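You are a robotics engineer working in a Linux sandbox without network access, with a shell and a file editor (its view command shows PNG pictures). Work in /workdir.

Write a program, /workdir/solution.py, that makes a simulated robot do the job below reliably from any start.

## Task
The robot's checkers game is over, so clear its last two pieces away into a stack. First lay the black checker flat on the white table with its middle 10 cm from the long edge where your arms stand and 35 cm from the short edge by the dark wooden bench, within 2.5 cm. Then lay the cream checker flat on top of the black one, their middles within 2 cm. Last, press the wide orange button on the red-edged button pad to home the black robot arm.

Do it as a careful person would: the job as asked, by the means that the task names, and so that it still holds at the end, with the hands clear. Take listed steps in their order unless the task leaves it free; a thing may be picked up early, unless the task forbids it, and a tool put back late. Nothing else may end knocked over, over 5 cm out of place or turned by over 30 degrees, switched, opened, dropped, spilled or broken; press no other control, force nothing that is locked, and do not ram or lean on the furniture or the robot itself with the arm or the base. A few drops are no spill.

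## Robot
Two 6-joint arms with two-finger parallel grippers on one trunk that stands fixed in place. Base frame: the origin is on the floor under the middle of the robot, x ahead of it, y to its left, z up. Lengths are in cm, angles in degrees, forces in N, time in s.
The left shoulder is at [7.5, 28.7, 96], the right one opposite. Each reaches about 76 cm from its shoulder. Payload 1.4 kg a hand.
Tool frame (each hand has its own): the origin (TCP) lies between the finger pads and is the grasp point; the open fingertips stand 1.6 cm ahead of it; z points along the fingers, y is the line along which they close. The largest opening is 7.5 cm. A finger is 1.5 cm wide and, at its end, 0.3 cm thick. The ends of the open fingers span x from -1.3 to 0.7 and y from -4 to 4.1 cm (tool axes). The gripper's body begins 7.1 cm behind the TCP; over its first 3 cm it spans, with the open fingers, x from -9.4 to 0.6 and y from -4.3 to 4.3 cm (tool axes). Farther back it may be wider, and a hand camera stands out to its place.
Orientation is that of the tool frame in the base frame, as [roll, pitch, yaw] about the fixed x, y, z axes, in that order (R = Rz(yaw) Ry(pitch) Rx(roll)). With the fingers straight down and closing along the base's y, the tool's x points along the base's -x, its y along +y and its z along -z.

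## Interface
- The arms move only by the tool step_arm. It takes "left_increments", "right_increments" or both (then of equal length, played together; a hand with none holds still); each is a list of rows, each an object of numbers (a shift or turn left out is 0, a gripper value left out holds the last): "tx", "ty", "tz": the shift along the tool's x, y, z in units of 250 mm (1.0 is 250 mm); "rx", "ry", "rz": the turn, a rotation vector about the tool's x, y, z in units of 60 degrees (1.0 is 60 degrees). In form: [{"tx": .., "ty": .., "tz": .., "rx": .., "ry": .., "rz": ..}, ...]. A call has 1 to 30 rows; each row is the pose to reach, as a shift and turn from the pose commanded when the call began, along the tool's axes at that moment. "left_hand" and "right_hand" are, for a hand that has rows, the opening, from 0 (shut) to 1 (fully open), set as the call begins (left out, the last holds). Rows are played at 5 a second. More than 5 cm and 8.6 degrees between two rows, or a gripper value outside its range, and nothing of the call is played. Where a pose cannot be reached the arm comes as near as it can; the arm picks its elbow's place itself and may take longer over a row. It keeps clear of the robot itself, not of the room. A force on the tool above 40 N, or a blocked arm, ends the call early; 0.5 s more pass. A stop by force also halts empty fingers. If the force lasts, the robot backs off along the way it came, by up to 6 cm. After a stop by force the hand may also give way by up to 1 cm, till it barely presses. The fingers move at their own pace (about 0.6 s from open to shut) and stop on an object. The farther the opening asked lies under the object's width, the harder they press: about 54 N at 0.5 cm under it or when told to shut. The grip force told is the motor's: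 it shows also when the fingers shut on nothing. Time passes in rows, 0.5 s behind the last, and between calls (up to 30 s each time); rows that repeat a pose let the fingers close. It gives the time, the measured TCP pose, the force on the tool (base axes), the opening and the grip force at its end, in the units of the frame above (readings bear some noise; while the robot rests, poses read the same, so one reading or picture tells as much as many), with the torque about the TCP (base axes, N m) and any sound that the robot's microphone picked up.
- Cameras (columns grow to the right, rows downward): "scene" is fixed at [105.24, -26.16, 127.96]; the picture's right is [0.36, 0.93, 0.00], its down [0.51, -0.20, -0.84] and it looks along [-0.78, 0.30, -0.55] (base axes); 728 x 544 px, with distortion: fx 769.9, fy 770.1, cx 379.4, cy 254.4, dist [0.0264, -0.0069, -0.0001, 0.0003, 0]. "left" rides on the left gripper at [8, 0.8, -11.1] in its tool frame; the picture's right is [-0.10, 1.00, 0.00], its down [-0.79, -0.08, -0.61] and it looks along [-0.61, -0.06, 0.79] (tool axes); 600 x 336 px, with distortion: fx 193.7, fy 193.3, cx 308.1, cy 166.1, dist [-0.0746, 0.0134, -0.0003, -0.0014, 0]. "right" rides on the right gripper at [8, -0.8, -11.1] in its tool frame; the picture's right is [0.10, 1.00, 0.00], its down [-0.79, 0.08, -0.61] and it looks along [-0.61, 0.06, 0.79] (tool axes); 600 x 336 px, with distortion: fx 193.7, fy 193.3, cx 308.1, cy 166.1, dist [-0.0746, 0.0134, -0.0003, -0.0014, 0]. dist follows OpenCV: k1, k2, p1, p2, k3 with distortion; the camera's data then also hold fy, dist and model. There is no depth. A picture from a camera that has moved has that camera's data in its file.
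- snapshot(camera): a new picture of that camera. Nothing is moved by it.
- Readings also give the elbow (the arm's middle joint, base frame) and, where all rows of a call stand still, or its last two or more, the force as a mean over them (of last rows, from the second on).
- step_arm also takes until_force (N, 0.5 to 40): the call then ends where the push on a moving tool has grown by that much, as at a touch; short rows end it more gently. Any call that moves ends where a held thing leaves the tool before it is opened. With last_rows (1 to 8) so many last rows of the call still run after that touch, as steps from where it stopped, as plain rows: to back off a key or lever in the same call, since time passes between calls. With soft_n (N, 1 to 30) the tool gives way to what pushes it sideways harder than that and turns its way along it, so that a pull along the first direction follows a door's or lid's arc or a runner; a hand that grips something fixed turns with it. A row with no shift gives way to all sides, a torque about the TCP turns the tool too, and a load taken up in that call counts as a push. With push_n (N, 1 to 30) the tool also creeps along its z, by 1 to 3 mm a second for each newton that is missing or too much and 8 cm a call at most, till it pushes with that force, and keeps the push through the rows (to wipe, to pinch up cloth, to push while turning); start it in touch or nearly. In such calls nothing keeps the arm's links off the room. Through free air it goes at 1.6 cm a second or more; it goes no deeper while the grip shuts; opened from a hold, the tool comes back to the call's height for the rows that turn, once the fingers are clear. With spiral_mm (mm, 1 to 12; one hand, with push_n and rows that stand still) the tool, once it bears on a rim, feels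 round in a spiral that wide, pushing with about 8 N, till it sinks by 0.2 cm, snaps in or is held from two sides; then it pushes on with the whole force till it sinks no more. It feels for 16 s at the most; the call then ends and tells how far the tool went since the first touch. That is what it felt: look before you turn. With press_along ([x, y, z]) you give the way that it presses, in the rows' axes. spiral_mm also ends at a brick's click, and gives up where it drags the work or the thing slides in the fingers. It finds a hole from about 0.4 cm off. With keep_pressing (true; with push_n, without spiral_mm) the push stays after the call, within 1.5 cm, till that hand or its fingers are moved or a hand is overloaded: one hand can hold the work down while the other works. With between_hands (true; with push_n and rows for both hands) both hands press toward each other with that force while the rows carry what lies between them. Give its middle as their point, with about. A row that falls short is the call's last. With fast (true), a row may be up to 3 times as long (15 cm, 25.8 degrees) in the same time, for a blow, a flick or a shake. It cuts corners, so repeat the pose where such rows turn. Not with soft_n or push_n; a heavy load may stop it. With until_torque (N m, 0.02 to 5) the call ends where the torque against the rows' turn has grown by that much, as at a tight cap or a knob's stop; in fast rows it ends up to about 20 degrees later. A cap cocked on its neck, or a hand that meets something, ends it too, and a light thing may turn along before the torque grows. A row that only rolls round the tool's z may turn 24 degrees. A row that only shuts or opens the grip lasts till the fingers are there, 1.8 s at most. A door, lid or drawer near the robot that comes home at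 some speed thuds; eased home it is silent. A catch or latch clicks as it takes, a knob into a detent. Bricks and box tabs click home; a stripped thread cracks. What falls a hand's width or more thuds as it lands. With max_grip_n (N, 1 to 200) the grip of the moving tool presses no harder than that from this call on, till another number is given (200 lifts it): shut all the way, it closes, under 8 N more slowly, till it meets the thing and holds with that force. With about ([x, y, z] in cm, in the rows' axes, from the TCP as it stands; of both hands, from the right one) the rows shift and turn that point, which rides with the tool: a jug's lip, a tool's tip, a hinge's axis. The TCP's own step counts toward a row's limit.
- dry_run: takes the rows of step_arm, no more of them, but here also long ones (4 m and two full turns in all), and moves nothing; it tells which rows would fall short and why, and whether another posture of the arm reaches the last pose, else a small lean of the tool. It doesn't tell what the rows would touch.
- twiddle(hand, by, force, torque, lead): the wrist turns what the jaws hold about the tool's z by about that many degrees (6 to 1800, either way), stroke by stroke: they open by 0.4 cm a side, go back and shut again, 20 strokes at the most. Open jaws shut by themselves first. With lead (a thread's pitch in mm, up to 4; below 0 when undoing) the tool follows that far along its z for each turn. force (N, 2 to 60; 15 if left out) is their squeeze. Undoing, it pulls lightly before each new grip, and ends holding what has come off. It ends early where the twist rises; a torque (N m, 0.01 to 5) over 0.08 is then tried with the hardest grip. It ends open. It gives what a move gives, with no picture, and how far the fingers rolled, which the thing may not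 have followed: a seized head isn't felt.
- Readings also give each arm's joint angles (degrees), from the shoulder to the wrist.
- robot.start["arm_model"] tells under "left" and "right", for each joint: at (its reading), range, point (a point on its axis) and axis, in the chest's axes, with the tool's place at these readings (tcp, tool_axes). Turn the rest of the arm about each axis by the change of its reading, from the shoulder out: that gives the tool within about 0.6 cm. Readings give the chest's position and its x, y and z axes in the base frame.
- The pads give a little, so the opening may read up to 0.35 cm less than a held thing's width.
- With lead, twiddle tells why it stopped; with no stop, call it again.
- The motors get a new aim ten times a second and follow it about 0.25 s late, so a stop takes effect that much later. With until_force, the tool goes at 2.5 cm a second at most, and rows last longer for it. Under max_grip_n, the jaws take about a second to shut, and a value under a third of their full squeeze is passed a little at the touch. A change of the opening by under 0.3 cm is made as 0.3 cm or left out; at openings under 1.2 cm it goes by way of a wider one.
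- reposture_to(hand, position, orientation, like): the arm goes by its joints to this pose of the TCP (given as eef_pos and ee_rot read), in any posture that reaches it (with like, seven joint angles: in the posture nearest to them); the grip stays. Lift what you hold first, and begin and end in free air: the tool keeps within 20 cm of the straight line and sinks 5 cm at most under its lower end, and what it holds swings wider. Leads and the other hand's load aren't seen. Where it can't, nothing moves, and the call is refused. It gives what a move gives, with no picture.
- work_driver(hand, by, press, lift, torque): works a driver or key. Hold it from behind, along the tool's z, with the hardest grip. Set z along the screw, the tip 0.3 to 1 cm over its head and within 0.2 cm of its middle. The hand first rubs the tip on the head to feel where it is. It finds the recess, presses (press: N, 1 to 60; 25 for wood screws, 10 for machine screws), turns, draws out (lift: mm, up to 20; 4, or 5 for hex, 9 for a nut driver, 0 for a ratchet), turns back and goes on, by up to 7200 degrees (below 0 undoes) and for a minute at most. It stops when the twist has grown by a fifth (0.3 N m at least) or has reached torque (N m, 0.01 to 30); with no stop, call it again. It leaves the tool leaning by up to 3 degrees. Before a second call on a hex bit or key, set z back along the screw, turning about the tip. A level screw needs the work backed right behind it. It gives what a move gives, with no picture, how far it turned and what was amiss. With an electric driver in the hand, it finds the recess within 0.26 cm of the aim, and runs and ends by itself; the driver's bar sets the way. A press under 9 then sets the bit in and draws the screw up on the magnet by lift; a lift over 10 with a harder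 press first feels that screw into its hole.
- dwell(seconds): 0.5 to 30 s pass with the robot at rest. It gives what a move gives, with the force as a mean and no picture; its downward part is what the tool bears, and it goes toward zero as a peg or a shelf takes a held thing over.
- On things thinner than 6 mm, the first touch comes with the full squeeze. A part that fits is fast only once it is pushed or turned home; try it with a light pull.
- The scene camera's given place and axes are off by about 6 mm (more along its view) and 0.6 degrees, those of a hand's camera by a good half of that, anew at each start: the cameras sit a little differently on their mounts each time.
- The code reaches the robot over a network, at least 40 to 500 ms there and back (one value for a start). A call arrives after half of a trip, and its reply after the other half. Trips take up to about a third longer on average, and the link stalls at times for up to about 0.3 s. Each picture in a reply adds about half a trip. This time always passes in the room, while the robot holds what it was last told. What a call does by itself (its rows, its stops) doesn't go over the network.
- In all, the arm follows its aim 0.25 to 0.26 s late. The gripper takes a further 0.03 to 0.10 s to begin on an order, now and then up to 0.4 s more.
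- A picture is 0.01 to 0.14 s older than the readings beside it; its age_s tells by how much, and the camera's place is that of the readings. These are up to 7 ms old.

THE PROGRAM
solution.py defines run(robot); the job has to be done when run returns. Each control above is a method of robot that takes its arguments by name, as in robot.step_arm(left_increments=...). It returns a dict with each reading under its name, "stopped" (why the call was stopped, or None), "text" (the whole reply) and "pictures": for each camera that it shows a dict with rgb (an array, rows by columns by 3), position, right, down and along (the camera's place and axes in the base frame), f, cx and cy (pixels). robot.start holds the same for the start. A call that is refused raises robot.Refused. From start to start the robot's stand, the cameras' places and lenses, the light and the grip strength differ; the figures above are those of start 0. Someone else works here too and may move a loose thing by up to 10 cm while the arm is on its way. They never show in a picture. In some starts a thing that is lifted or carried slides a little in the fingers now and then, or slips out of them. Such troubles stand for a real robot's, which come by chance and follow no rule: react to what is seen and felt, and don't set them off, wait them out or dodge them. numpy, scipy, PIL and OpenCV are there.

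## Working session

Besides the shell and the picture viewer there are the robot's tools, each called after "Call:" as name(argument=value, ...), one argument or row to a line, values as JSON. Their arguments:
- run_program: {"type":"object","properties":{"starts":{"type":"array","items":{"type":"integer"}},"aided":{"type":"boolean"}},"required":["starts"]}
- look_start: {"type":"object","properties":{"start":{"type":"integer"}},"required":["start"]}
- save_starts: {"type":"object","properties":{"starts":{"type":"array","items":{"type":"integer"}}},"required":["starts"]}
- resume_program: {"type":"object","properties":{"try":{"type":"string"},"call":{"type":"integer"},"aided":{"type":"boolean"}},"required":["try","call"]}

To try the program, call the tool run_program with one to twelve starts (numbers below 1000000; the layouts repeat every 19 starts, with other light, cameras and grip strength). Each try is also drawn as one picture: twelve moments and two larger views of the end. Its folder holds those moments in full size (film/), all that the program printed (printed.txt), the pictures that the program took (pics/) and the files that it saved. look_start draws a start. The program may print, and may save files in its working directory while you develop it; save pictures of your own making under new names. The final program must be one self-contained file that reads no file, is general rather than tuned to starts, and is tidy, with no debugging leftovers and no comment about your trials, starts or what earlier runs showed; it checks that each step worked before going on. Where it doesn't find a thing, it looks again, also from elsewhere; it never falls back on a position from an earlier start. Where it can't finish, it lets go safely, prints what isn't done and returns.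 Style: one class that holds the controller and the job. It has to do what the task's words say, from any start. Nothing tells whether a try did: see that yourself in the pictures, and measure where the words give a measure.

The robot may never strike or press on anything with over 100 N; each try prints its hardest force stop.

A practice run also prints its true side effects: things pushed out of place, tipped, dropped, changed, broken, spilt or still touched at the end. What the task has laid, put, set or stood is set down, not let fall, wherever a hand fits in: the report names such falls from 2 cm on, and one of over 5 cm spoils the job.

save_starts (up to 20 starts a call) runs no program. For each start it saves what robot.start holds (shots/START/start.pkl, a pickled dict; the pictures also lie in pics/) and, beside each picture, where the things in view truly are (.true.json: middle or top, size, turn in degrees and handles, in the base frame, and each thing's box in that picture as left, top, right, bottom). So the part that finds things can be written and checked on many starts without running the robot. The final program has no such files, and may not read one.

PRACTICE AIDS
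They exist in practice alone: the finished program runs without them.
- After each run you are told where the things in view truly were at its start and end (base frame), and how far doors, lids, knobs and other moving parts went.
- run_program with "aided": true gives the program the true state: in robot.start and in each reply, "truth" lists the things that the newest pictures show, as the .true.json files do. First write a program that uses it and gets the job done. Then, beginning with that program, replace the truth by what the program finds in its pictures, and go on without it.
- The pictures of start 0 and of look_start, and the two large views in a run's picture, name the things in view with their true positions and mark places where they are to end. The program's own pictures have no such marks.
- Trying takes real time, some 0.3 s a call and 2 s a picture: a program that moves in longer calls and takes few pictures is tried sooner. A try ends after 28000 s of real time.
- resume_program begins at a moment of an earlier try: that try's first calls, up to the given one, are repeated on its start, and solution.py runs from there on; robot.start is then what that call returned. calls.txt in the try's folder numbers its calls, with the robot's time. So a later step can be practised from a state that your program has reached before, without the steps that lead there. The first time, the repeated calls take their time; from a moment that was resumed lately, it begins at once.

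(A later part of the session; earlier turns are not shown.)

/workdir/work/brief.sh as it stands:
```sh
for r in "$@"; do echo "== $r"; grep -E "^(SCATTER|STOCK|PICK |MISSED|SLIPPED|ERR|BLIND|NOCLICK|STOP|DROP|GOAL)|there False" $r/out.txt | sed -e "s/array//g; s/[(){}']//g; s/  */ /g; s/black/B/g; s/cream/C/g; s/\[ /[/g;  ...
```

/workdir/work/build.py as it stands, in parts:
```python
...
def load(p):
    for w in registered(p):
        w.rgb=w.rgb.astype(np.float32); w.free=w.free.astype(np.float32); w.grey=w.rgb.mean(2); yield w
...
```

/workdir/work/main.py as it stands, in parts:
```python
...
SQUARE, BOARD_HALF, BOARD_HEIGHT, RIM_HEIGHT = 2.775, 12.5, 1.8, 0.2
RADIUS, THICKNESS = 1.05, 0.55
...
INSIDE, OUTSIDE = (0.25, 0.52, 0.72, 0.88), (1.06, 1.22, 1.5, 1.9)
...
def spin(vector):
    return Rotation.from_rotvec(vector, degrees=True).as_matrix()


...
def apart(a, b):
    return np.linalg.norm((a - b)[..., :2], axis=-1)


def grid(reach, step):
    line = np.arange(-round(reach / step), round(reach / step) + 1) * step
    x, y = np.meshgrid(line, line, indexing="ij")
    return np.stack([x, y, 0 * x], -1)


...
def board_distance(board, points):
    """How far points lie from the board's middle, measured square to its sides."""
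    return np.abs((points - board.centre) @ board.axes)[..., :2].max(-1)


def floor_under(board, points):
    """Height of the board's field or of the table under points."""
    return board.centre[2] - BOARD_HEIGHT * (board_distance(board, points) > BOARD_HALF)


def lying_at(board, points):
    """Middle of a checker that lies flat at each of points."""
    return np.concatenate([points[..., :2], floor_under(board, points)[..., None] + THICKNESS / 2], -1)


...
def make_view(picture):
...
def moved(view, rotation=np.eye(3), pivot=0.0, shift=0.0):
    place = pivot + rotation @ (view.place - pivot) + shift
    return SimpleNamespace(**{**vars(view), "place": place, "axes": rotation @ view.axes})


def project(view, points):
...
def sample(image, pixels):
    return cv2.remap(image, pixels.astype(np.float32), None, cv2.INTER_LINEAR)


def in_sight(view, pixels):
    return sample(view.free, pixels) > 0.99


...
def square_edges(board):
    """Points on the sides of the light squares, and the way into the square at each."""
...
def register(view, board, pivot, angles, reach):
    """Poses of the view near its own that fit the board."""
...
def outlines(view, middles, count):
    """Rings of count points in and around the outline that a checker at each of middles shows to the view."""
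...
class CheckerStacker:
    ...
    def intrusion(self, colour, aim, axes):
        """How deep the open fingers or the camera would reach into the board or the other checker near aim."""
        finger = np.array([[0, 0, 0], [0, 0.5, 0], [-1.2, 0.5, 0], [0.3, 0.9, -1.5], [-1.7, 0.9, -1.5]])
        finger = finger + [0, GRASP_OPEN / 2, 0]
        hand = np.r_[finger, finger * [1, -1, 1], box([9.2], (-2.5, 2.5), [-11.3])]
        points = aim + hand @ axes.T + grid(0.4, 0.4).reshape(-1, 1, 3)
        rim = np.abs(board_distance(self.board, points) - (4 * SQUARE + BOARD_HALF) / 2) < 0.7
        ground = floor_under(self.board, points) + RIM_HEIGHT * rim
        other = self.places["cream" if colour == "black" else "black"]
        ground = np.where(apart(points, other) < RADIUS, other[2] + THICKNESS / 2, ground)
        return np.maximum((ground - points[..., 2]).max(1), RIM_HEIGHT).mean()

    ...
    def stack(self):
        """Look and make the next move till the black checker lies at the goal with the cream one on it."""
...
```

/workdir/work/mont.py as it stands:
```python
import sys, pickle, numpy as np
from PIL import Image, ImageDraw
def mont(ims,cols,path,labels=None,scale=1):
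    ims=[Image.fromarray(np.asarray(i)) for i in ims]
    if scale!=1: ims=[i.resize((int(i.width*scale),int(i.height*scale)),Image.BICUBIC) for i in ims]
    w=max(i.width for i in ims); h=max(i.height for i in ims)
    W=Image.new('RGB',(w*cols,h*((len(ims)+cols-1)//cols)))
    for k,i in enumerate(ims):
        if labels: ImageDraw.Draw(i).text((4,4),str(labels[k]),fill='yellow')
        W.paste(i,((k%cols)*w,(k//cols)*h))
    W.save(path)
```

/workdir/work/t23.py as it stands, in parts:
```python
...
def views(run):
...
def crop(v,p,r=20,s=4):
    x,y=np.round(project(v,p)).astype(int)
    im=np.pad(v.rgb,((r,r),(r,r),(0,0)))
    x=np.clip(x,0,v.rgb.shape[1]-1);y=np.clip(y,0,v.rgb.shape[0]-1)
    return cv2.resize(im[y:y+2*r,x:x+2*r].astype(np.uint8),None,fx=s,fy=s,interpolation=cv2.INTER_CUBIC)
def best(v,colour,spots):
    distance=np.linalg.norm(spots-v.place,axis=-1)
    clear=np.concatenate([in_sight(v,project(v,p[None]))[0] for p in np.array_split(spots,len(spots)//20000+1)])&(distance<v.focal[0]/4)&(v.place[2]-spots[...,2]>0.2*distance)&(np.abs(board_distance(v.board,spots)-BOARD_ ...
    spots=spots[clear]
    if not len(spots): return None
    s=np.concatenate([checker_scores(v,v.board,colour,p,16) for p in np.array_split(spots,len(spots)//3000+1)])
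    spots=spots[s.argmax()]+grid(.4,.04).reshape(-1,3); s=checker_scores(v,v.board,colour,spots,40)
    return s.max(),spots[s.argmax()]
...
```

Call:
run_program(
  starts=[110,111,112,113,114,115],
  aided=true,
)

```text
start 110: the program ran to its end; ended at 150 s after 118 calls; force stops 0; side effects: none; picture: runs/013_start110/film.png
truly, at the start (base frame, cm): checker middle [60.1, 3.2, 76.1], turned 0.0 degrees; white table top [90.3, -9.0, 74.0], turned 0.0 degrees; checker middle [57.3, 8.7, 76.1], turned 0.0 degrees; home button middle [57.5, -21.5, 76.8], slid to -0.0 (shut 0.0, open 0.2); shoulder minus button middle [60.6, -19.9, 76.8], slid to -0.0 (shut 0.0, open 0.2); elbow minus button middle [60.6, -23.1, 76.8], slid to -0.0 (shut 0.0, open 0.2); down button middle [60.6, -26.3, 76.8], slid to -0.0 (shut 0.0, open 0.2); shoulder plus button middle [63.3, -19.9, 76.8], slid to -0.0 (shut 0.0, open 0.2); go button middle [60.6, -29.9, 76.8], slid to -0.0 (shut 0.0, open 0.2); elbow plus button middle [63.3, -23.1, 76.8], slid to -0.0 (shut 0.0, open 0.2); up button middle [63.3, -26.3, 76.8], slid to -0.0 (shut 0.0, open 0.2); button pad middle [65.5, -25.0, 75.3], turned -90.0 degrees; checkers board middle [60.7, -1.0, 75.0], turned 0.0 degrees; save button middle [63.3, -29.9, 76.8], slid to -0.0 (shut 0.0, open 0.2); button pad power switch middle [67.3, -30.6, 77.0], slid to 1.2 (shut 0.0, open 1.2)
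truly, at the end (base frame, cm): checker middle [59.8, 20.6, 74.3], turned -6.0 degrees; checker middle [59.8, 20.5, 74.8], turned 12.0 degrees; home button middle [57.5, -21.5, 76.8], slid to -0.0 (shut 0.0, open 0.2); go button middle [60.6, -29.9, 76.8], slid to -0.0 (shut 0.0, open 0.2); down button middle [60.6, -26.3, 76.8], slid to -0.0 (shut 0.0, open 0.2); elbow minus button middle [60.6, -23.1, 76.8], slid to -0.0 (shut 0.0, open 0.2); save button middle [63.3, -29.9, 76.8], slid to -0.0 (shut 0.0, open 0.2); shoulder minus button middle [60.6, -19.9, 76.8], slid to -0.0 (shut 0.0, open 0.2); up button middle [63.3, -26.3, 76.8], slid to -0.0 (shut 0.0, open 0.2); button pad middle [65.5, -25.0, 75.3], turned -90.0 degrees; elbow plus button middle [63.3, -23.1, 76.8], slid to -0.0 (shut 0.0, open 0.2); game clock rocker middle [60.5, -53.7, 80.0], turned to -5.0 degrees (shut -5.0, open 5.0); shoulder plus button middle [63.3, -19.9, 76.8], slid to -0.0 (shut 0.0, open 0.2); button pad power switch middle [67.3, -30.6, 77.0], slid to 1.2 (shut 0.0, open 1.2); game clock middle [63.4, -54.1, 76.6], turned 82.0 degrees; game clock power switch middle [67.7, -48.2, 76.2], slid to 1.2 (shut 0.0, open 1.2)
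truly, parts that move: home button slides from 0 (shut) to 2 (open) mm: -0 at the start, -0 to 2.5 on the way, -0 at the end; shoulder minus button slides from 0 (shut) to 2 (open) mm: -0 at the start, -0 to -0 on the way, -0 at the end; elbow minus button slides from 0 (shut) to 2 (open) mm: -0 at the start, -0 to -0 on the way, -0 at the end; down button slides from 0 (shut) to 2 (open) mm: -0 at the start, -0 to -0 on the way, -0 at the end; shoulder plus button slides from 0 (shut) to 2 (open) mm: -0 at the start, -0 to -0 on the way, -0 at the end; go button slides from 0 (shut) to 2 (open) mm: -0 at the start, -0 to -0 on the way, -0 at the end; elbow plus button slides from 0 (shut) to 2 (open) mm: -0 at the start, -0 to -0 on the way, -0 at the end; up button slides from 0 (shut) to 2 (open) mm: -0 at the start, -0 to -0 on the way, -0 at the end
The job is done.

start 111: the program ran to its end; ended at 66 s after 43 calls; force stops 0; side effects: checker was let fall 2 cm into its place; picture: runs/013_start111/film.png
truly, at the start (base frame, cm): checker middle [60.1, 8.2, 76.1], turned 0.0 degrees; checker middle [57.3, 13.7, 76.1], turned 0.0 degrees; home button middle [57.5, -16.5, 76.8], slid to -0.0 (shut 0.0, open 0.2); checkers board middle [60.7, 4.0, 75.0], turned 0.0 degrees; shoulder minus button middle [60.6, -14.9, 76.8], slid to -0.0 (shut 0.0, open 0.2); elbow minus button middle [60.6, -18.1, 76.8], slid to -0.0 (shut 0.0, open 0.2); down button middle [60.6, -21.3, 76.8], slid to -0.0 (shut 0.0, open 0.2); shoulder plus button middle [63.3, -14.9, 76.8], slid to -0.0 (shut 0.0, open 0.2); go button middle [60.6, -24.9, 76.8], slid to -0.0 (shut 0.0, open 0.2); elbow plus button middle [63.3, -18.1, 76.8], slid to -0.0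 (shut 0.0, open 0.2)
truly, at the end (base frame, cm): checker middle [59.6, 16.2, 76.3], turned 6.0 degrees; white table top [90.3, -4.0, 74.0], turned 0.0 degrees; checker middle [57.1, 13.5, 76.1], turned 1.0 degrees; home button middle [57.5, -16.5, 76.8], slid to -0.0 (shut 0.0, open 0.2); game clock rocker middle [60.5, -48.7, 80.0], turned to -5.0 degrees (shut -5.0, open 5.0); go button middle [60.6, -24.9, 76.8], slid to -0.0 (shut 0.0, open 0.2); down button middle [60.6, -21.3, 76.8], slid to -0.0 (shut 0.0, open 0.2); save button middle [63.3, -24.9, 76.8], slid to -0.0 (shut 0.0, open 0.2); elbow minus button middle [60.6, -18.1, 76.8], slid to -0.0 (shut 0.0, open 0.2); game clock middle [63.4, -49.1, 76.6], turned 82.0 degrees; up button middle [63.3, -21.3, 76.8], slid to -0.0 (shut 0.0, open 0.2); shoulder minus button middle [60.6, -14.9, 76.8], slid to -0.0 (shut 0.0, open 0.2); button pad middle [65.5, -20.0, 75.3], turned -90.0 degrees; elbow plus button middle [63.3, -18.1, 76.8], slid to -0.0 (shut 0.0, open 0.2); button pad power switch middle [67.3, -25.6, 77.0], slid to 1.2 (shut 0.0, open 1.2); game clock power switch middle [67.7, -43.2, 76.2], slid to 1.2 (shut 0.0, open 1.2)
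truly, parts that move: home button slides from 0 (shut) to 2 (open) mm: -0 at the start, -0 to -0 on the way, -0 at the end; shoulder minus button slides from 0 (shut) to 2 (open) mm: -0 at the start, -0 to -0 on the way, -0 at the end; elbow minus button slides from 0 (shut) to 2 (open) mm: -0 at the start, -0 to -0 on the way, -0 at the end; down button slides from 0 (shut) to 2 (open) mm: -0 at the start, -0 to -0 on the way, -0 at the end; shoulder plus button slides from 0 (shut) to 2 (open) mm: -0 at the start, -0 to -0 on the way, -0 at the end; go button slides from 0 (shut) to 2 (open) mm: -0 at the start, -0 to -0 on the way, -0 at the end; elbow plus button slides from 0 (shut) to 2 (open) mm: -0 at the start, -0 to -0 on the way, -0 at the end; game clock rocker turns from -5 (shut) to 5 (open) degrees: -5 at the start, -5 to -5 on the way, -5 at the end
Stopped: a checker is not to be seen
Not done: lay the black checker; lay the cream checker on it; press the home button

start 112: the program ran to its end; ended at 239 s after 192 calls; force stops 0; side effects: none; picture: runs/013_start112/film.png
truly, at the start (base frame, cm): checker middle [50.1, -1.8, 76.1], turned 0.0 degrees; white table top [80.3, -14.0, 74.0], turned 0.0 degrees; checker middle [47.3, 3.7, 76.1], turned 0.0 degrees; home button middle [47.5, -26.5, 76.8], slid to -0.0 (shut 0.0, open 0.2); shoulder minus button middle [50.6, -24.9, 76.8], slid to -0.0 (shut 0.0, open 0.2); elbow minus button middle [50.6, -28.1, 76.8], slid to -0.0 (shut 0.0, open 0.2); shoulder plus button middle [53.3, -24.9, 76.8], slid to -0.0 (shut 0.0, open 0.2); down button middle [50.6, -31.3, 76.8], slid to -0.0 (shut 0.0, open 0.2); elbow plus button middle [53.3, -28.1, 76.8], slid to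 -0.0 (shut 0.0, open 0.2); checkers board middle [50.7, -6.0, 75.0], turned 0.0 degrees; up button middle [53.3, -31.3, 76.8], slid to -0.0 (shut 0.0, open 0.2); go button middle [50.6, -34.9, 76.8], slid to -0.0 (shut 0.0, open 0.2); button pad middle [55.5, -30.0, 75.3], turned -90.0 degrees; save button middle [53.3, -34.9, 76.8], slid to -0.0 (shut 0.0, open 0.2); button pad power switch middle [57.3, -35.6, 77.0], slid to 1.2 (shut 0.0, open 1.2); checkers board folding half middle [63.4, -6.0, 75.4], turned to 0.0 degrees (shut 180.0, open 0.0)
truly, at the end (base frame, cm): checker middle [49.5, 3.7, 76.1], turned -3.0 degrees; white table top [80.3, -14.0, 74.0], turned 0.0 degrees; checker middle [47.2, 3.5, 76.1], turned 0.0 degrees; home button middle [47.5, -26.5, 76.8], slid to -0.0 (shut 0.0, open 0.2); go button middle [50.6, -34.9, 76.8], slid to -0.0 (shut 0.0, open 0.2); down button middle [50.6, -31.3, 76.8], slid to -0.0 (shut 0.0, open 0.2); elbow minus button middle [50.6, -28.1, 76.8], slid to -0.0 (shut 0.0, open 0.2); shoulder minus button middle [50.6, -24.9, 76.8], slid to -0.0 (shut 0.0, open 0.2); save button middle [53.3, -34.9, 76.8], slid to -0.0 (shut 0.0, open 0.2); up button middle [53.3, -31.3, 76.8], slid to -0.0 (shut 0.0, open 0.2); elbow plus button middle [53.3, -28.1, 76.8], slid to -0.0 (shut 0.0, open 0.2); button pad middle [55.5, -30.0, 75.3], turned -90.0 degrees; shoulder plus button middle [53.3, -24.9, 76.8], slid to -0.0 (shut 0.0, open 0.2); button pad power switch middle [57.3, -35.6, 77.0], slid to 1.2 (shut 0.0, open 1.2); game clock rocker middle [50.5, -58.7, 80.0], turned to -5.0 degrees (shut -5.0, open 5.0); game clock middle [53.4, -59.1, 76.6], turned 82.0 degrees
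truly, parts that move: home button slides from 0 (shut) to 2 (open) mm: -0 at the start, -0 to -0 on the way, -0 at the end; shoulder minus button slides from 0 (shut) to 2 (open) mm: -0 at the start, -0 to -0 on the way, -0 at the end; elbow minus button slides from 0 (shut) to 2 (open) mm: -0 at the start, -0 to -0 on the way, -0 at the end; shoulder plus button slides from 0 (shut) to 2 (open) mm: -0 at the start, -0 to -0 on the way, -0 at the end; down button slides from 0 (shut) to 2 (open) mm: -0 at the start, -0 to -0 on the way, -0 at the end; elbow plus button slides from 0 (shut) to 2 (open) mm: -0 at the start, -0 to -0 on the way, -0 at the end; up button slides from 0 (shut) to 2 (open) mm: -0 at the start, -0 to -0 on the way, -0 at the end; go button slides from 0 (shut) to 2 (open) mm: -0 at the start, -0 to -0 on the way, -0 at the end
Stopped: the black checker could not be laid
Not done: lay the black checker; lay the cream checker on it; press the home button

start 113: the program ran to its end; ended at 67 s after 43 calls; force stops 0; side effects: none; picture: runs/013_start113/film.png
truly, at the start (base frame, cm): checker middle [60.1, -6.8, 76.1], turned 0.0 degrees; white table top [90.3, -19.0, 74.0], turned 0.0 degrees; checker middle [57.3, -1.3, 76.1], turned 0.0 degrees; home button middle [57.5, -31.5, 76.8], slid to -0.0 (shut 0.0, open 0.2); shoulder minus button middle [60.6, -29.9, 76.8], slid to -0.0 (shut 0.0, open 0.2); elbow minus button middle [60.6, -33.1, 76.8], slid to -0.0 (shut 0.0, open 0.2); checkers board middle [60.7, -11.0, 75.0], turned 0.0 degrees; down button middle [60.6, -36.3, 76.8], slid to -0.0 (shut 0.0, open 0.2); shoulder plus button middle [63.3, -29.9, 76.8], slid to -0.0 (shut 0.0, open 0.2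); elbow plus button middle [63.3, -33.1, 76.8], slid to -0.0 (shut 0.0, open 0.2); go button middle [60.6, -39.9, 76.8], slid to -0.0 (shut 0.0, open 0.2); up button middle [63.3, -36.3, 76.8], slid to -0.0 (shut 0.0, open 0.2); button pad middle [65.5, -35.0, 75.3], turned -90.0 degrees; save button middle [63.3, -39.9, 76.8], slid to -0.0 (shut 0.0, open 0.2)
truly, at the end (base frame, cm): checker middle [59.7, 1.1, 76.3], turned 6.0 degrees; white table top [90.3, -19.0, 74.0], turned 0.0 degrees; checker middle [57.5, -1.1, 76.1], turned 0.0 degrees; home button middle [57.5, -31.5, 76.8], slid to -0.0 (shut 0.0, open 0.2); down button middle [60.6, -36.3, 76.8], slid to -0.0 (shut 0.0, open 0.2); elbow minus button middle [60.6, -33.1, 76.8], slid to -0.0 (shut 0.0, open 0.2); go button middle [60.6, -39.9, 76.8], slid to -0.0 (shut 0.0, open 0.2); shoulder minus button middle [60.6, -29.9, 76.8], slid to -0.0 (shut 0.0, open 0.2); up button middle [63.3, -36.3, 76.8], slid to -0.0 (shut 0.0, open 0.2); elbow plus button middle [63.3, -33.1, 76.8], slid to -0.0 (shut 0.0, open 0.2); save button middle [63.3, -39.9, 76.8], slid to -0.0 (shut 0.0, open 0.2); shoulder plus button middle [63.3, -29.9, 76.8], slid to -0.0 (shut 0.0, open 0.2); button pad middle [65.5, -35.0, 75.3], turned -90.0 degrees; button pad power switch middle [67.3, -40.6, 77.0], slid to 1.2 (shut 0.0, open 1.2); checkers board middle [60.9, -10.9, 75.0], turned 0.0 degrees; game clock rocker middle [60.5, -63.7, 80.0], turned to -5.0 degrees (shut -5.0, open 5.0)
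truly, parts that move: home button slides from 0 (shut) to 2 (open) mm: -0 at the start, -0 to -0 on the way, -0 at the end; shoulder minus button slides from 0 (shut) to 2 (open) mm: -0 at the start, -0 to -0 on the way, -0 at the end; elbow minus button slides from 0 (shut) to 2 (open) mm: -0 at the start, -0 to -0 on the way, -0 at the end; down button slides from 0 (shut) to 2 (open) mm: -0 at the start, -0 to -0 on the way, -0 at the end; shoulder plus button slides from 0 (shut) to 2 (open) mm: -0 at the start, -0 to -0 on the way, -0 at the end; elbow plus button slides from 0 (shut) to 2 (open) mm: -0 at the start, -0 to -0 on the way, -0 at the end; go button slides from 0 (shut) to 2 (open) mm: -0 at the start, -0 to -0 on the way, -0 at the end; up button slides from 0 (shut) to 2 (open) mm: -0 at the start, -0 to -0 on the way, -0 at the end
Stopped: a checker is not to be seen
Not done: lay the black checker; lay the cream checker on it; press the home button

start 114: the program ran to its end; ended at 220 s after 192 calls; force stops 0; side effects: none; picture: runs/013_start114/film.png
truly, at the start (base frame, cm): checker middle [60.1, -1.8, 76.1], turned 0.0 degrees; white table top [90.3, -14.0, 74.0], turned 0.0 degrees; checker middle [57.3, 3.7, 76.1], turned 0.0 degrees; home button middle [57.5, -26.5, 76.8], slid to -0.0 (shut 0.0, open 0.2); shoulder minus button middle [60.6, -24.9, 76.8], slid to -0.0 (shut 0.0, open 0.2); elbow minus button middle [60.6, -28.1, 76.8], slid to -0.0 (shut 0.0, open 0.2); down button middle [60.6, -31.3, 76.8], slid to -0.0 (shut 0.0, open 0.2); shoulder plus button middle [63.3, -24.9, 76.8], slid to -0.0 (shut 0.0, open 0.2); go button middle [60.6, -34.9, 76.8], slid to -0.0 (shut 0.0, open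 0.2); elbow plus button middle [63.3, -28.1, 76.8], slid to -0.0 (shut 0.0, open 0.2); up button middle [63.3, -31.3, 76.8], slid to -0.0 (shut 0.0, open 0.2); button pad middle [65.5, -30.0, 75.3], turned -90.0 degrees; save button middle [63.3, -34.9, 76.8], slid to -0.0 (shut 0.0, open 0.2); checkers board middle [60.7, -6.0, 75.0], turned 0.0 degrees; button pad power switch middle [67.3, -35.6, 77.0], slid to 1.2 (shut 0.0, open 1.2); checkers board folding half middle [73.4, -6.0, 75.4], turned to 0.0 degrees (shut 180.0, open 0.0)
truly, at the end (base frame, cm): checker middle [59.9, 4.2, 76.1], turned 6.0 degrees; white table top [90.3, -14.0, 74.0], turned 0.0 degrees; checker middle [57.5, 3.6, 76.1], turned 0.0 degrees; home button middle [57.5, -26.5, 76.8], slid to -0.0 (shut 0.0, open 0.2); go button middle [60.6, -34.9, 76.8], slid to -0.0 (shut 0.0, open 0.2); down button middle [60.6, -31.3, 76.8], slid to -0.0 (shut 0.0, open 0.2); elbow minus button middle [60.6, -28.1, 76.8], slid to -0.0 (shut 0.0, open 0.2); shoulder minus button middle [60.6, -24.9, 76.8], slid to -0.0 (shut 0.0, open 0.2); save button middle [63.3, -34.9, 76.8], slid to -0.0 (shut 0.0, open 0.2); up button middle [63.3, -31.3, 76.8], slid to -0.0 (shut 0.0, open 0.2); elbow plus button middle [63.3, -28.1, 76.8], slid to -0.0 (shut 0.0, open 0.2); button pad middle [65.5, -30.0, 75.3], turned -90.0 degrees; shoulder plus button middle [63.3, -24.9, 76.8], slid to -0.0 (shut 0.0, open 0.2); button pad power switch middle [67.3, -35.6, 77.0], slid to 1.2 (shut 0.0, open 1.2); game clock rocker middle [60.5, -58.7, 80.0], turned to -5.0 degrees (shut -5.0, open 5.0); game clock middle [63.4, -59.1, 76.6], turned 82.0 degrees
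truly, parts that move: home button slides from 0 (shut) to 2 (open) mm: -0 at the start, -0 to -0 on the way, -0 at the end; shoulder minus button slides from 0 (shut) to 2 (open) mm: -0 at the start, -0 to -0 on the way, -0 at the end; elbow minus button slides from 0 (shut) to 2 (open) mm: -0 at the start, -0 to -0 on the way, -0 at the end; down button slides from 0 (shut) to 2 (open) mm: -0 at the start, -0 to -0 on the way, -0 at the end; shoulder plus button slides from 0 (shut) to 2 (open) mm: -0 at the start, -0 to -0 on the way, -0 at the end; go button slides from 0 (shut) to 2 (open) mm: -0 at the start, -0 to -0 on the way, -0 at the end; elbow plus button slides from 0 (shut) to 2 (open) mm: -0 at the start, -0 to -0 on the way, -0 at the end; up button slides from 0 (shut) to 2 (open) mm: -0 at the start, -0 to -0 on the way, -0 at the end
Stopped: the black checker could not be laid
Not done: lay the black checker; lay the cream checker on it; press the home button

start 115: the program ran to its end; ended at 269 s after 153 calls; force stops 0; side effects: none; picture: runs/013_start115/film.png
truly, at the start (base frame, cm): checker middle [50.1, 13.2, 76.1], turned 0.0 degrees; white table top [80.3, 1.0, 74.0], turned 0.0 degrees; checker middle [47.3, 18.7, 76.1], turned 0.0 degrees; home button middle [47.5, -11.5, 76.8], slid to -0.0 (shut 0.0, open 0.2); shoulder minus button middle [50.6, -9.9, 76.8], slid to -0.0 (shut 0.0, open 0.2); elbow minus button middle [50.6, -13.1, 76.8], slid to -0.0 (shut 0.0, open 0.2); down button middle [50.6, -16.3, 76.8], slid to -0.0 (shut 0.0, open 0.2); shoulder plus button middle [53.3, -9.9, 76.8], slid to -0.0 (shut 0.0, open 0.2); elbow plus button middle [53.3, -13.1, 76.8], slid to -0.0 (shut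 0.0, open 0.2); go button middle [50.6, -19.9, 76.8], slid to -0.0 (shut 0.0, open 0.2); up button middle [53.3, -16.3, 76.8], slid to -0.0 (shut 0.0, open 0.2); button pad middle [55.5, -15.0, 75.3], turned -90.0 degrees; checkers board middle [50.7, 9.0, 75.0], turned 0.0 degrees; save button middle [53.3, -19.9, 76.8], slid to -0.0 (shut 0.0, open 0.2); button pad power switch middle [57.3, -20.6, 77.0], slid to 1.2 (shut 0.0, open 1.2); checkers board folding half middle [63.4, 9.0, 75.4], turned to 0.0 degrees (shut 180.0, open 0.0)
truly, at the end (base frame, cm): checker middle [50.3, 30.3, 74.3], turned 63.0 degrees; white table top [80.3, 1.0, 74.0], turned 0.0 degrees; checker middle [47.4, 22.5, 74.3], turned 10.0 degrees; home button middle [47.5, -11.5, 76.8], slid to -0.0 (shut 0.0, open 0.2); game clock rocker middle [50.5, -43.7, 80.0], turned to -5.0 degrees (shut -5.0, open 5.0); game clock middle [53.4, -44.1, 76.6], turned 82.0 degrees; go button middle [50.6, -19.9, 76.8], slid to -0.0 (shut 0.0, open 0.2); save button middle [53.3, -19.9, 76.8], slid to -0.0 (shut 0.0, open 0.2); down button middle [50.6, -16.3, 76.8], slid to -0.0 (shut 0.0, open 0.2); up button middle [53.3, -16.3, 76.8], slid to -0.0 (shut 0.0, open 0.2); elbow minus button middle [50.6, -13.1, 76.8], slid to -0.0 (shut 0.0, open 0.2); button pad middle [55.5, -15.0, 75.3], turned -90.0 degrees; elbow plus button middle [53.3, -13.1, 76.8], slid to -0.0 (shut 0.0, open 0.2); shoulder minus button middle [50.6, -9.9, 76.8], slid to -0.0 (shut 0.0, open 0.2); checkers board middle [50.9, 9.3, 75.0], turned -1.0 degrees; shoulder plus button middle [53.3, -9.9, 76.8], slid to -0.0 (shut 0.0, open 0.2)
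truly, parts that move: home button slides from 0 (shut) to 2 (open) mm: -0 at the start, -0 to -0 on the way, -0 at the end; shoulder minus button slides from 0 (shut) to 2 (open) mm: -0 at the start, -0 to -0 on the way, -0 at the end; elbow minus button slides from 0 (shut) to 2 (open) mm: -0 at the start, -0 to -0 on the way, -0 at the end; down button slides from 0 (shut) to 2 (open) mm: -0 at the start, -0 to -0 on the way, -0 at the end; shoulder plus button slides from 0 (shut) to 2 (open) mm: -0 at the start, -0 to -0 on the way, -0 at the end; elbow plus button slides from 0 (shut) to 2 (open) mm: -0 at the start, -0 to -0 on the way, -0 at the end; go button slides from 0 (shut) to 2 (open) mm: -0 at the start, -0 to -0 on the way, -0 at the end; up button slides from 0 (shut) to 2 (open) mm: -0 at the start, -0 to -0 on the way, -0 at the end
Stopped: the cream checker could not be laid
Not done: lay the cream checker on it; press the home button
```

```bash
cd /workdir && bash work/brief.sh runs/013_start11[245] | cut -c1-1500; grep -A22 -m2 '^PICK left black' runs/013_start112/out.txt | tail -22 | sed -e 's/np.float64//; s/array//g; s/  */ /g'| cut -c1-150
```

```text
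== runs/013_start112
GOAL [-6.95 21.49 -1.52]|STOCK C: [-9.51, 9.67, 0.28], B: [-6.86, 4.19, 0.28]|PICK left B 0 22 0|DROP B [-7.08 11.76] [-6.9 4.2 0.3]t0 [-9.7 9.7 0.3]t0|STOCK C: [-9.59, 9.62, 0.28], B: [-7.34, 9.91, 0.28]|PICK left B 0 15 0|MISSED 3.59 None [-7.44 10.07 0.6 ]|STOCK C: [-9.59, 9.7, 0.28], B: [-7.34, 9.87, 0.28]|PICK left B 0 15 0.12|MISSED 3.59 None [-7.55 10.06 0.63]|STOCK C: [-9.57, 9.64, 0.28], B: [-7.3, 9.83, 0.28]|PICK left B 0 15 0.24|MISSED 3.59 None [-7.57 10.08 0.52]|STOCK C: [-9.57, 9.64, 0.28], B: [-7.32, 9.85, 0.28]|PICK left B 0 15 0|MISSED 3.59 None [-7.26 10.03 0.53]|STOCK C: [-9.4, 9.35, 0.28], B: [-7.32, 9.89, 0.28]|PICK left B 15 15 0|MISSED 3.59 None [-7.48 10.01 0.51]|STOCK C: [-9.4, 9.31, 0.28], B: [-7.36, 9.91, 0.28]|PICK left B 15 15 0.12|MISSED 3.59 None [-7.48 10.02 0.51]|STOCK C: [-9.55, 9.66, 0.28], B: [-7.36, 9.91, 0.28]|PICK left B 0 15 0.24|MISSED 3.59 None [-7.52 9.98 0.29]|STOCK C: [-9.62, 9.64, 0.28], B: [-7.36, 9.83, 0.28]
== runs/013_start114
GOAL [-6.95 21.79 -1.52]|STOCK C: [-9.52, 9.71, 0.28], B: [-6.8, 4.17, 0.28]|PICK left B 0 40 0|DROP B [-6.89 10.85] [-6.9 4.2 0.3]t0 [-9.7 9.7 0.3]t0|STOCK C: [-9.52, 9.68, 0.28], B: [-7.3, 10.41, 0.28]|PICK left B 0 34 0|MISSED 3.56 None [-6.87 10.31 0.56]|STOCK C: [-9.5, 9.76, 0.28], B: [-7.31, 10.43, 0.28]|PICK left B 0 34 0.12|MISSED 3.56 None [-7.04 10.17 0.54]|STOCK C: [-12.35, 9.71, 0.28], B: [-10.2, 10.48, 0.28]|PICK left B 0 34 0.24|MISSED 3.56 None [-9.8 9.95 0.38]|STOCK C: [-9.43, 9.84, 0.28], B: [-7.24, 10.56, 0.28]|PICK left B 0 34 0|MISSED 3.56 None [-6.87 10.25 0.48]|STOCK C: [-9.47, 9.78, 0.28], B: [-7.26, 10.46, 0.28]|PICK left B 0 34 0|MISSED 3.56 None [-7.09 10.23 0.57]|STOCK C: [-9.61, 9.59, 0.28], B: [-7.33, 10.36, 0.28]|PICK left B 0 34 0.12|MISSED 3.56 None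 [-6.92 10.28 0.47]|STOCK C: [-9.49, 9.81, 0.28], B: [-7.17, 10.37, 0.28]|PICK left B 0 34 0.24|MISSED 3.56 None [-6.92 10.22 0.61]|STOCK C: [-9.41, 9.93, 0.28], B: [-7.02, 10.46, 0.28]
== runs/013_start115
GOAL [-7.12 21.34 -1.52]|STOCK C: [-9.67, 9.65, 0.28], B: [-6.92, 4.12, 0.28]|PICK left B 0 15 0|DROP B [-7.16 13.21] [-6.9 4.2 0.3]t0 [-9.7 9.7 0.3]t0|STOCK C: [-9.62, 9.8, 0.28], B: [-7.52, 15.2, -1.52]|PICK left B -45 15 0| there False [-7.48 15.08 -1.52]|MISSED 3.6 None [-7.64 15.24 -0.44]|STOCK C: [-9.5, 9.67, 0.28], B: [-7.52, 15.13, -1.52]|PICK left B -45 15 0.12| there False [-7.48 15.13 -1.52]|STOCK C: [-9.56, 9.69, 0.28], B: [-7.05, 21.18, -1.52]|PICK left C 0 15 0|DROP C [-8.74 14. ] [-6.9 21.21 -1.5 ]t0 [-9.6 9.81 0.3 ]t0|STOCK C: [-8.99, 13.7, -1.52], B: [-7.09, 21.06, -1.52]|PICK left C 90 15 0|MISSED 0.22 None [-9.01 14.72 -1.55]|STOCK C: [-9.4, 13.23, -1.52], B: [-7.07, 21.08, -1.52]|PICK left C 90 15 0.12| there False [-9.44 14.77 -1.52]|MISSED 3.6 None [-9.36 11.04 5.72]|STOCK C: [-9.42, 13.25, -1.52], B: [-7.07, 21.08, -1.52]|PICK left C 90 15 0.24| there False [-9.5 14.71 -1.52]|MISSED 3.6 None [-9.37 11.05 5.74]|STOCK C: [-9.42, 13.28, -1.52], B: [-7.05, 21.08, -1.52]|PICK left C 90 15 0| there False [-9.42 13.28 -1.52]|MISSED 3.6 None [-9.49 10.81 5.86]|STOCK C: [-9.17, 13.37, -1.52], B: [-7.07, 21.08, -1.52]|PICK left C 90 15 0| there False [-9.47 14.7 -1.52]|MISSED 3.6 None [-9.61 11.08 5.79]|STOCK C: [-9.27, 13.56, -1.52], B: [-7.04, 20.99, -1.52]|PICK left C 90 15 0.12| there False [-9.56 14.68 -1.52]|MISSED 3.6 None [-9.37 11.45 5.94]|STOCK C: [-9.52, 13.78, -1.52], B: [-7.02, 21.05, -1.52]|PICK left C 90 15 0.24| there False [-9.48 14.69 -1.52]|MIS
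 [28] look left 159 [ 0.38 0.21 -0.3 ] [ 2.73 -0.98 1.69] [-7.4 9.9 0.3]t180 [-9.7 9.7 0.3]t0 
 there True [-7.34 9.91 0.28]
 [30] look left 75 [ 0.4 0.26 -0.37] [ 2.72 -1.01 1.63] [-7.4 9.9 0.3]t180 [-9.7 9.7 0.3]t0 
 there True [-7.34 9.87 0.28]
 nudge 0.65 [-0.02 0.11 0.02] 0.4
 nudge 0.25 [0. 0.09 0.26] 2.5
 nudge 0.1 [0. 0.09 0.4 ] 2.2
 nudge 0.1 [0. 0.08 0.39] 3.6
 nudge 0.1 [0.01 0.09 0.38] 3.2
 rest [-7.4 10.13 0.57] 3.59 0.1
 [37] look left 70 [ 0.31 0.15 -0.4 ] [ 2.75 -1.03 1.68] [-7.4 9.9 0.3]t180 [-9.7 9.7 0.3]t0 
 nudge 1.54 [-0.1 0.1 -0.31] -1.4
 nudge 0.65 [-0.07 0.07 -0.14] 1.1
 nudge 0.25 [-0.06 0.06 0.24] 1.7
 nudge 0.1 [-0.06 0.03 0.38] 2.6
 nudge 0.1 [-0.06 0.06 0.37] 3.3
 nudge 0.1 [-0.05 -0.01 0.32] 3.4
 rest [-7.47 10.04 0.6 ] 3.59 0.1
 [45] look left 68 [ 0.34 0.18 -0.4 ] [ 2.72 -1.03 1.63] [-7.4 9.9 0.3]t180 [-9.7 9.7 0.3]t0 
MISSED 3.59 None [-7.44 10.07 0.6 ]
 [47] look left 192 [ 0.36 0.14 -0.37] [ 2.72 -0.99 1.47] [-7.4 9.9 0.3]t180 [-9.7 9.7 0.3]t0 
 [49] look left 204 [ 0.42 0.19 -0.34] [ 2.75 -0.95 1.59] [-7.4 9.9 0.3]t180 [-9.7 9.7 0.3]t0 
```

```bash
cd /workdir && cat > work/t24.py <<'E'
import sys; sys.path.insert(0,'work')
from t23 import *
ims=[];lab=[]
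for spec in sys.argv[1:]:
    run,colour,first=spec.split(':'); n=0
    for v in views('runs/'+run):
        if v.i>=int(first) and n<10:
            n+=1; t=v.truth[colour]
            b=best(v,colour,t+grid(.5,.25).reshape(-1,3))
            ims.append(crop(v,t,26,3)); lab.append(f'{run[-3:]}.{v.i} {v.cam[0]} '+(f'{b[0]:.2f}' if b else '-'))
    print(run,t-v.board.centre,v.tilt)
    while n<10: ims.append(ims[-1]*0); lab.append(''); n+=1
mont(ims,10,'/tmp/m.png',lab)
E
python work/t24.py 013_start111:black:22 013_start113:black:22 013_start112:black:22 013_start114:black:22 013_start115:cream:70
```

```text
013_start111 [-7.3  12.29  0.5 ] {'black': np.float64(0.0), 'cream': np.float64(0.0)}
013_start113 [-7.5 12.   0.5] {'black': np.float64(0.0), 'cream': np.float64(0.0)}
013_start112 [-7.4  9.9  0.3] {'black': np.float64(180.0), 'cream': np.float64(0.0)}
013_start114 [-7.49 10.46  0.3 ] {'black': np.float64(0.0), 'cream': np.float64(0.0)}
013_start115 [-9.37 13.34 -1.5 ] {'black': np.float64(0.0), 'cream': np.float64(0.0)}
```

View /tmp/m.png

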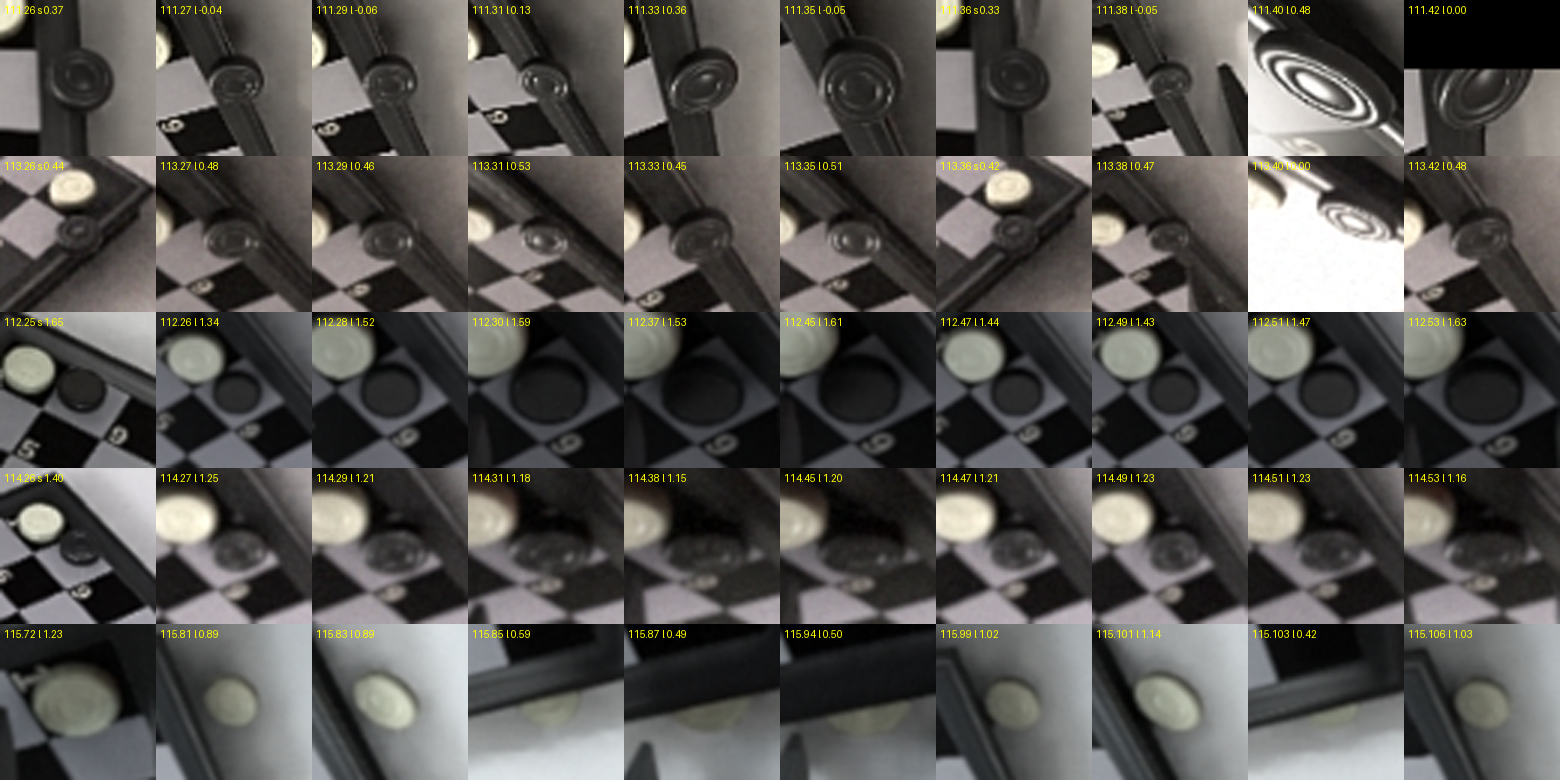

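```bash
cd /workdir && grep -B3 -A3 -m1 'STOCK.*-12.35' runs/013_start114/out.txt | sed -e 's/np.float64//; s/array//g; s/  */ /g'| cut -c1-190; grep -c BOARD runs/01[23]*/out.txt | tr '\n' ' '; python - <<'E'
s=open('/workdir/work/main.py').read()
def rep(a,b):
    global s
    assert s.count(a)==1,(s.count(a),a)
    s=s.replace(a,b)
rep('''    """Height of the board's field or of the table under points."""
    return board.centre[2] - BOARD_HEIGHT * (board_distance(board, points) > BOARD_HALF)
''','''    """Height of the board's field, its rim or the table under points."""
    zones = np.digitize(board_distance(board, points), (4 * SQUARE, BOARD_HALF))
    return board.centre[2] + np.array([0, RIM_HEIGHT, -BOARD_HEIGHT])[zones]
''')
rep('''        rim = np.abs(board_distance(self.board, points) - (4 * SQUARE + BOARD_HALF) / 2) < 0.7
        ground = floor_under(self.board, points) + RIM_HEIGHT * rim
''','')
rep("other[2] + THICKNESS / 2, ground)","other[2] + THICKNESS / 2, floor_under(self.board, points))")
open('/workdir/work/main.py','w').write(s)
E
cat > work/t25.py <<'E'
import sys; sys.path.insert(0,'work')
from t23 import *
def rim_scores(view, board, middles, count, shifts, scale):
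    points = outlines(view, middles, count)
    along = board.axes.T[np.abs((middles - board.centre) @ board.axes)[:, :2].argmin(1)][:, None]
    pixels = [project(view, points + shift * SQUARE * along) for shift in (0,)+shifts]
    here, *there = (np.log(sample(view.grey, p) + 15) for p in pixels)
    odd = np.clip(np.abs(here - there).min(0) / scale, 0, 1)
    inside = len(INSIDE) * count
    dark = np.median(here[:, :inside], 1) < np.log(np.percentile(view.grey,90)*0.55+15)
    return (odd[:, :inside].mean(1) - odd[:, inside + count:].mean(1)) * in_sight(view, pixels[0]).all(1) * dark
CFG=[((-2,2),.25),((-2,2),.15),((-1,1),.25),((-2,-1,1,2),.12),((-2,-1,1,2),.2),((-.8,.8,-2,2),.12)]
def one(run):
    out=[]
    for v in views(run):
        if not(v.fitted and ('take_stock' in v.tag or 'views' in v.tag)): continue
        t=v.truth['black']; onrim=11<board_distance(v.board,t)<12.6 and t[2]-v.board.centre[2]<.7
        if not onrim and v.i%3: continue
        sp=lying_at(v.board,v.board.centre+grid(13,.2).reshape(-1,3)); d=board_distance(v.board,sp); sp=sp[(d>11.1)&(d<12.5)]
        dist=np.linalg.norm(sp-v.place,axis=1); sp=sp[(dist<v.focal[0]/6)&(v.place[2]-sp[:,2]>.35*dist)&(apart(sp,v.truth['cream'])>1.9)&(apart(sp,v.board.centre+[-7,11,0])<10)]
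        if not len(sp): continue
        row=[]
        for c in CFG:
            s=rim_scores(v,v.board,sp,24,*c); near=apart(sp,t)<1.5
            if onrim and near.any(): k=np.where(near,s,-1).argmax(); tr=(s[k],apart(sp[k],t))
            else: tr=(np.nan,np.nan)
            row.append((*tr,s[apart(sp,t)>2.2].max(initial=0)))
        out.append(row)
    return out
runs=[r for r in sorted(glob.glob('runs/01[0-3]_*')) if os.path.getsize(r+'/out.txt')>1000]
with Pool(2) as P: res=np.array(sum(P.map(one,runs,1),[]))
for k,c in enumerate(CFG):
    r=res[:,k]; m=r[:,0]>0
    print(c,'true',np.sort(r[m,0]),'err',np.percentile(r[m,1],[50,90]),'false',len(r),np.percentile(r[:,2],[50,90,97,100]))
E
export OMP_NUM_THREADS=1 OPENBLAS_NUM_THREADS=1; time python work/t25.py
```

```text
MISSED 3.56 None [-7.04 10.17 0.54]
 [71] look left 197 [-0. -0.23 -0.39] [ 0.22 -1.93 -0.39] [-7.4 10.4 0.3]t0 [-9.7 9.7 0.3]t0 
 [73] look left 127 [-0. -0.23 -0.39] [ 0.22 -1.93 -0.39] [-7.4 10.4 0.3]t0 [-9.7 9.7 0.3]t0 ('BOARD', ([70.32, -6.28, 75.02]), (-89.52502084704899))
STOCK {'cream': ([-12.35, 9.71, 0.28]), 'black': ([-10.2 , 10.48, 0.28])}
PICK left black 0 34 0.24
 [75] look left 172 [ 0.19 -0.13 -0.42] [ 0.07 -1.81 -0.11] [-7.4 10.4 0.3]t0 [-9.7 9.7 0.3]t0 
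 there True [-10.12 10.36 0.28]
runs/012_start103/out.txt:5 runs/012_start104/out.txt:4 runs/012_start105/out.txt:5 runs/012_start106/out.txt:3 runs/012_start109/out.txt:3 runs/013_start110/out.txt:3 runs/013_start111/out.txt:2 runs/013_start112/out.txt:2 runs/013_start113/out.txt:2 runs/013_start114/out.txt:5 runs/013_start115/out.txt:3 ((-2, 2), 0.25) true [0.06 0.13 0.14 0.19 0.19 0.2  0.21 0.22 0.23 0.23 0.25 0.25 0.26 0.26 0.27 0.27 0.34 0.54] err [0.85 1.18] false 95 [0.29 0.37 0.39 0.47]
((-2, 2), 0.15) true [0.08 0.13 0.13 0.15 0.18 0.2  0.2  0.21 0.22 0.22 0.23 0.23 0.24 0.24 0.24 0.25 0.28 0.48] err [0.91 1.21] false 95 [0.28 0.38 0.4  0.41]
((-1, 1), 0.25) true [0.01 0.06 0.08 0.12 0.13 0.13 0.15 0.15 0.17 0.17 0.18 0.2  0.2  0.2  0.2  0.23 0.42 0.44] err [0.94 1.29] false 95 [0.17 0.25 0.31 0.38]
((-2, -1, 1, 2), 0.12) true [0.12 0.13 0.14 0.18 0.2  0.2  0.21 0.22 0.22 0.23 0.23 0.25 0.26 0.26 0.29 0.31 0.41 0.51] err [0.79 1.12] false 95 [0.25 0.35 0.37 0.44]
((-2, -1, 1, 2), 0.2) true [0.09 0.11 0.16 0.2  0.2  0.22 0.22 0.23 0.24 0.24 0.25 0.27 0.28 0.29 0.29 0.3  0.45 0.55] err [0.72 1.12] false 95 [0.23 0.34 0.38 0.44]
((-0.8, 0.8, -2, 2), 0.12) true [0.11 0.12 0.19 0.21 0.21 0.21 0.23 0.24 0.24 0.24 0.25 0.25 0.26 0.26 0.28 0.29 0.34 0.5 ] err [0.54 1.08] false 95 [0.24 0.35 0.39 0.46]
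real	0m13.838s
user	0m21.330s
sys	0m4.733s
```

```bash
cd /workdir && cat > work/t26.py <<'E'
import sys; sys.path.insert(0,'work')
from t23 import *
vs={v.i:v for v in views('runs/013_start114')}
v=vs[73]; b=vs[71].board
log=pickle.load(open('runs/013_start114/log.pkl','rb')); now=log[72][1]
w=make_view(log[73][1]['pictures']['left']); w.free=v.free
tcp=np.array(now['left_eef_pos']); R=Rotation.from_euler('xyz',now['left_ee_rot'],degrees=True).as_matrix()
mount=[l for l in open('runs/013_start114/out.txt') if 'MOUNT left' in l][0]; mount=np.array(mount.split('[')[1].split(']')[0].split(),float)
w=moved(moved(w,shift=R@mount),spin([.22,-1.93,-.39]),tcp,[0,-.23,-.39])
for f in register(w,b,tcp,(-1.5,0,1.5),1.2): print(f.quality,f.place-w.place)
im=w.rgb.copy().astype(np.uint8)
for p in project(w,square_edges(b)[0]): cv2.circle(im,tuple(p.round().astype(int)),0,(255,0,0))
rows=[]
for run in ('013_start111','013_start113'):
    for v in views('runs/'+run):
        if v.i in (26,27,29,31,33,35):
            x,y=np.meshgrid(np.arange(-13,2,.06),np.arange(14,9.5,-.06))
            g=sample(v.rgb,project(v,v.board.centre+np.stack([x,y,0*x+.5],-1)@v.board.axes.T))
            rows.append((255*(g/255)**.6).astype(np.uint8))
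m=np.vstack([np.hstack(rows[i:i+3]) for i in range(0,12,3)])
m=np.hstack([np.pad(m,((0,336-m.shape[0]),(0,0),(0,0))),im])
cv2.imwrite('/tmp/m.png',m[...,::-1])
E
python work/t26.py
```

```text
(no output)
```

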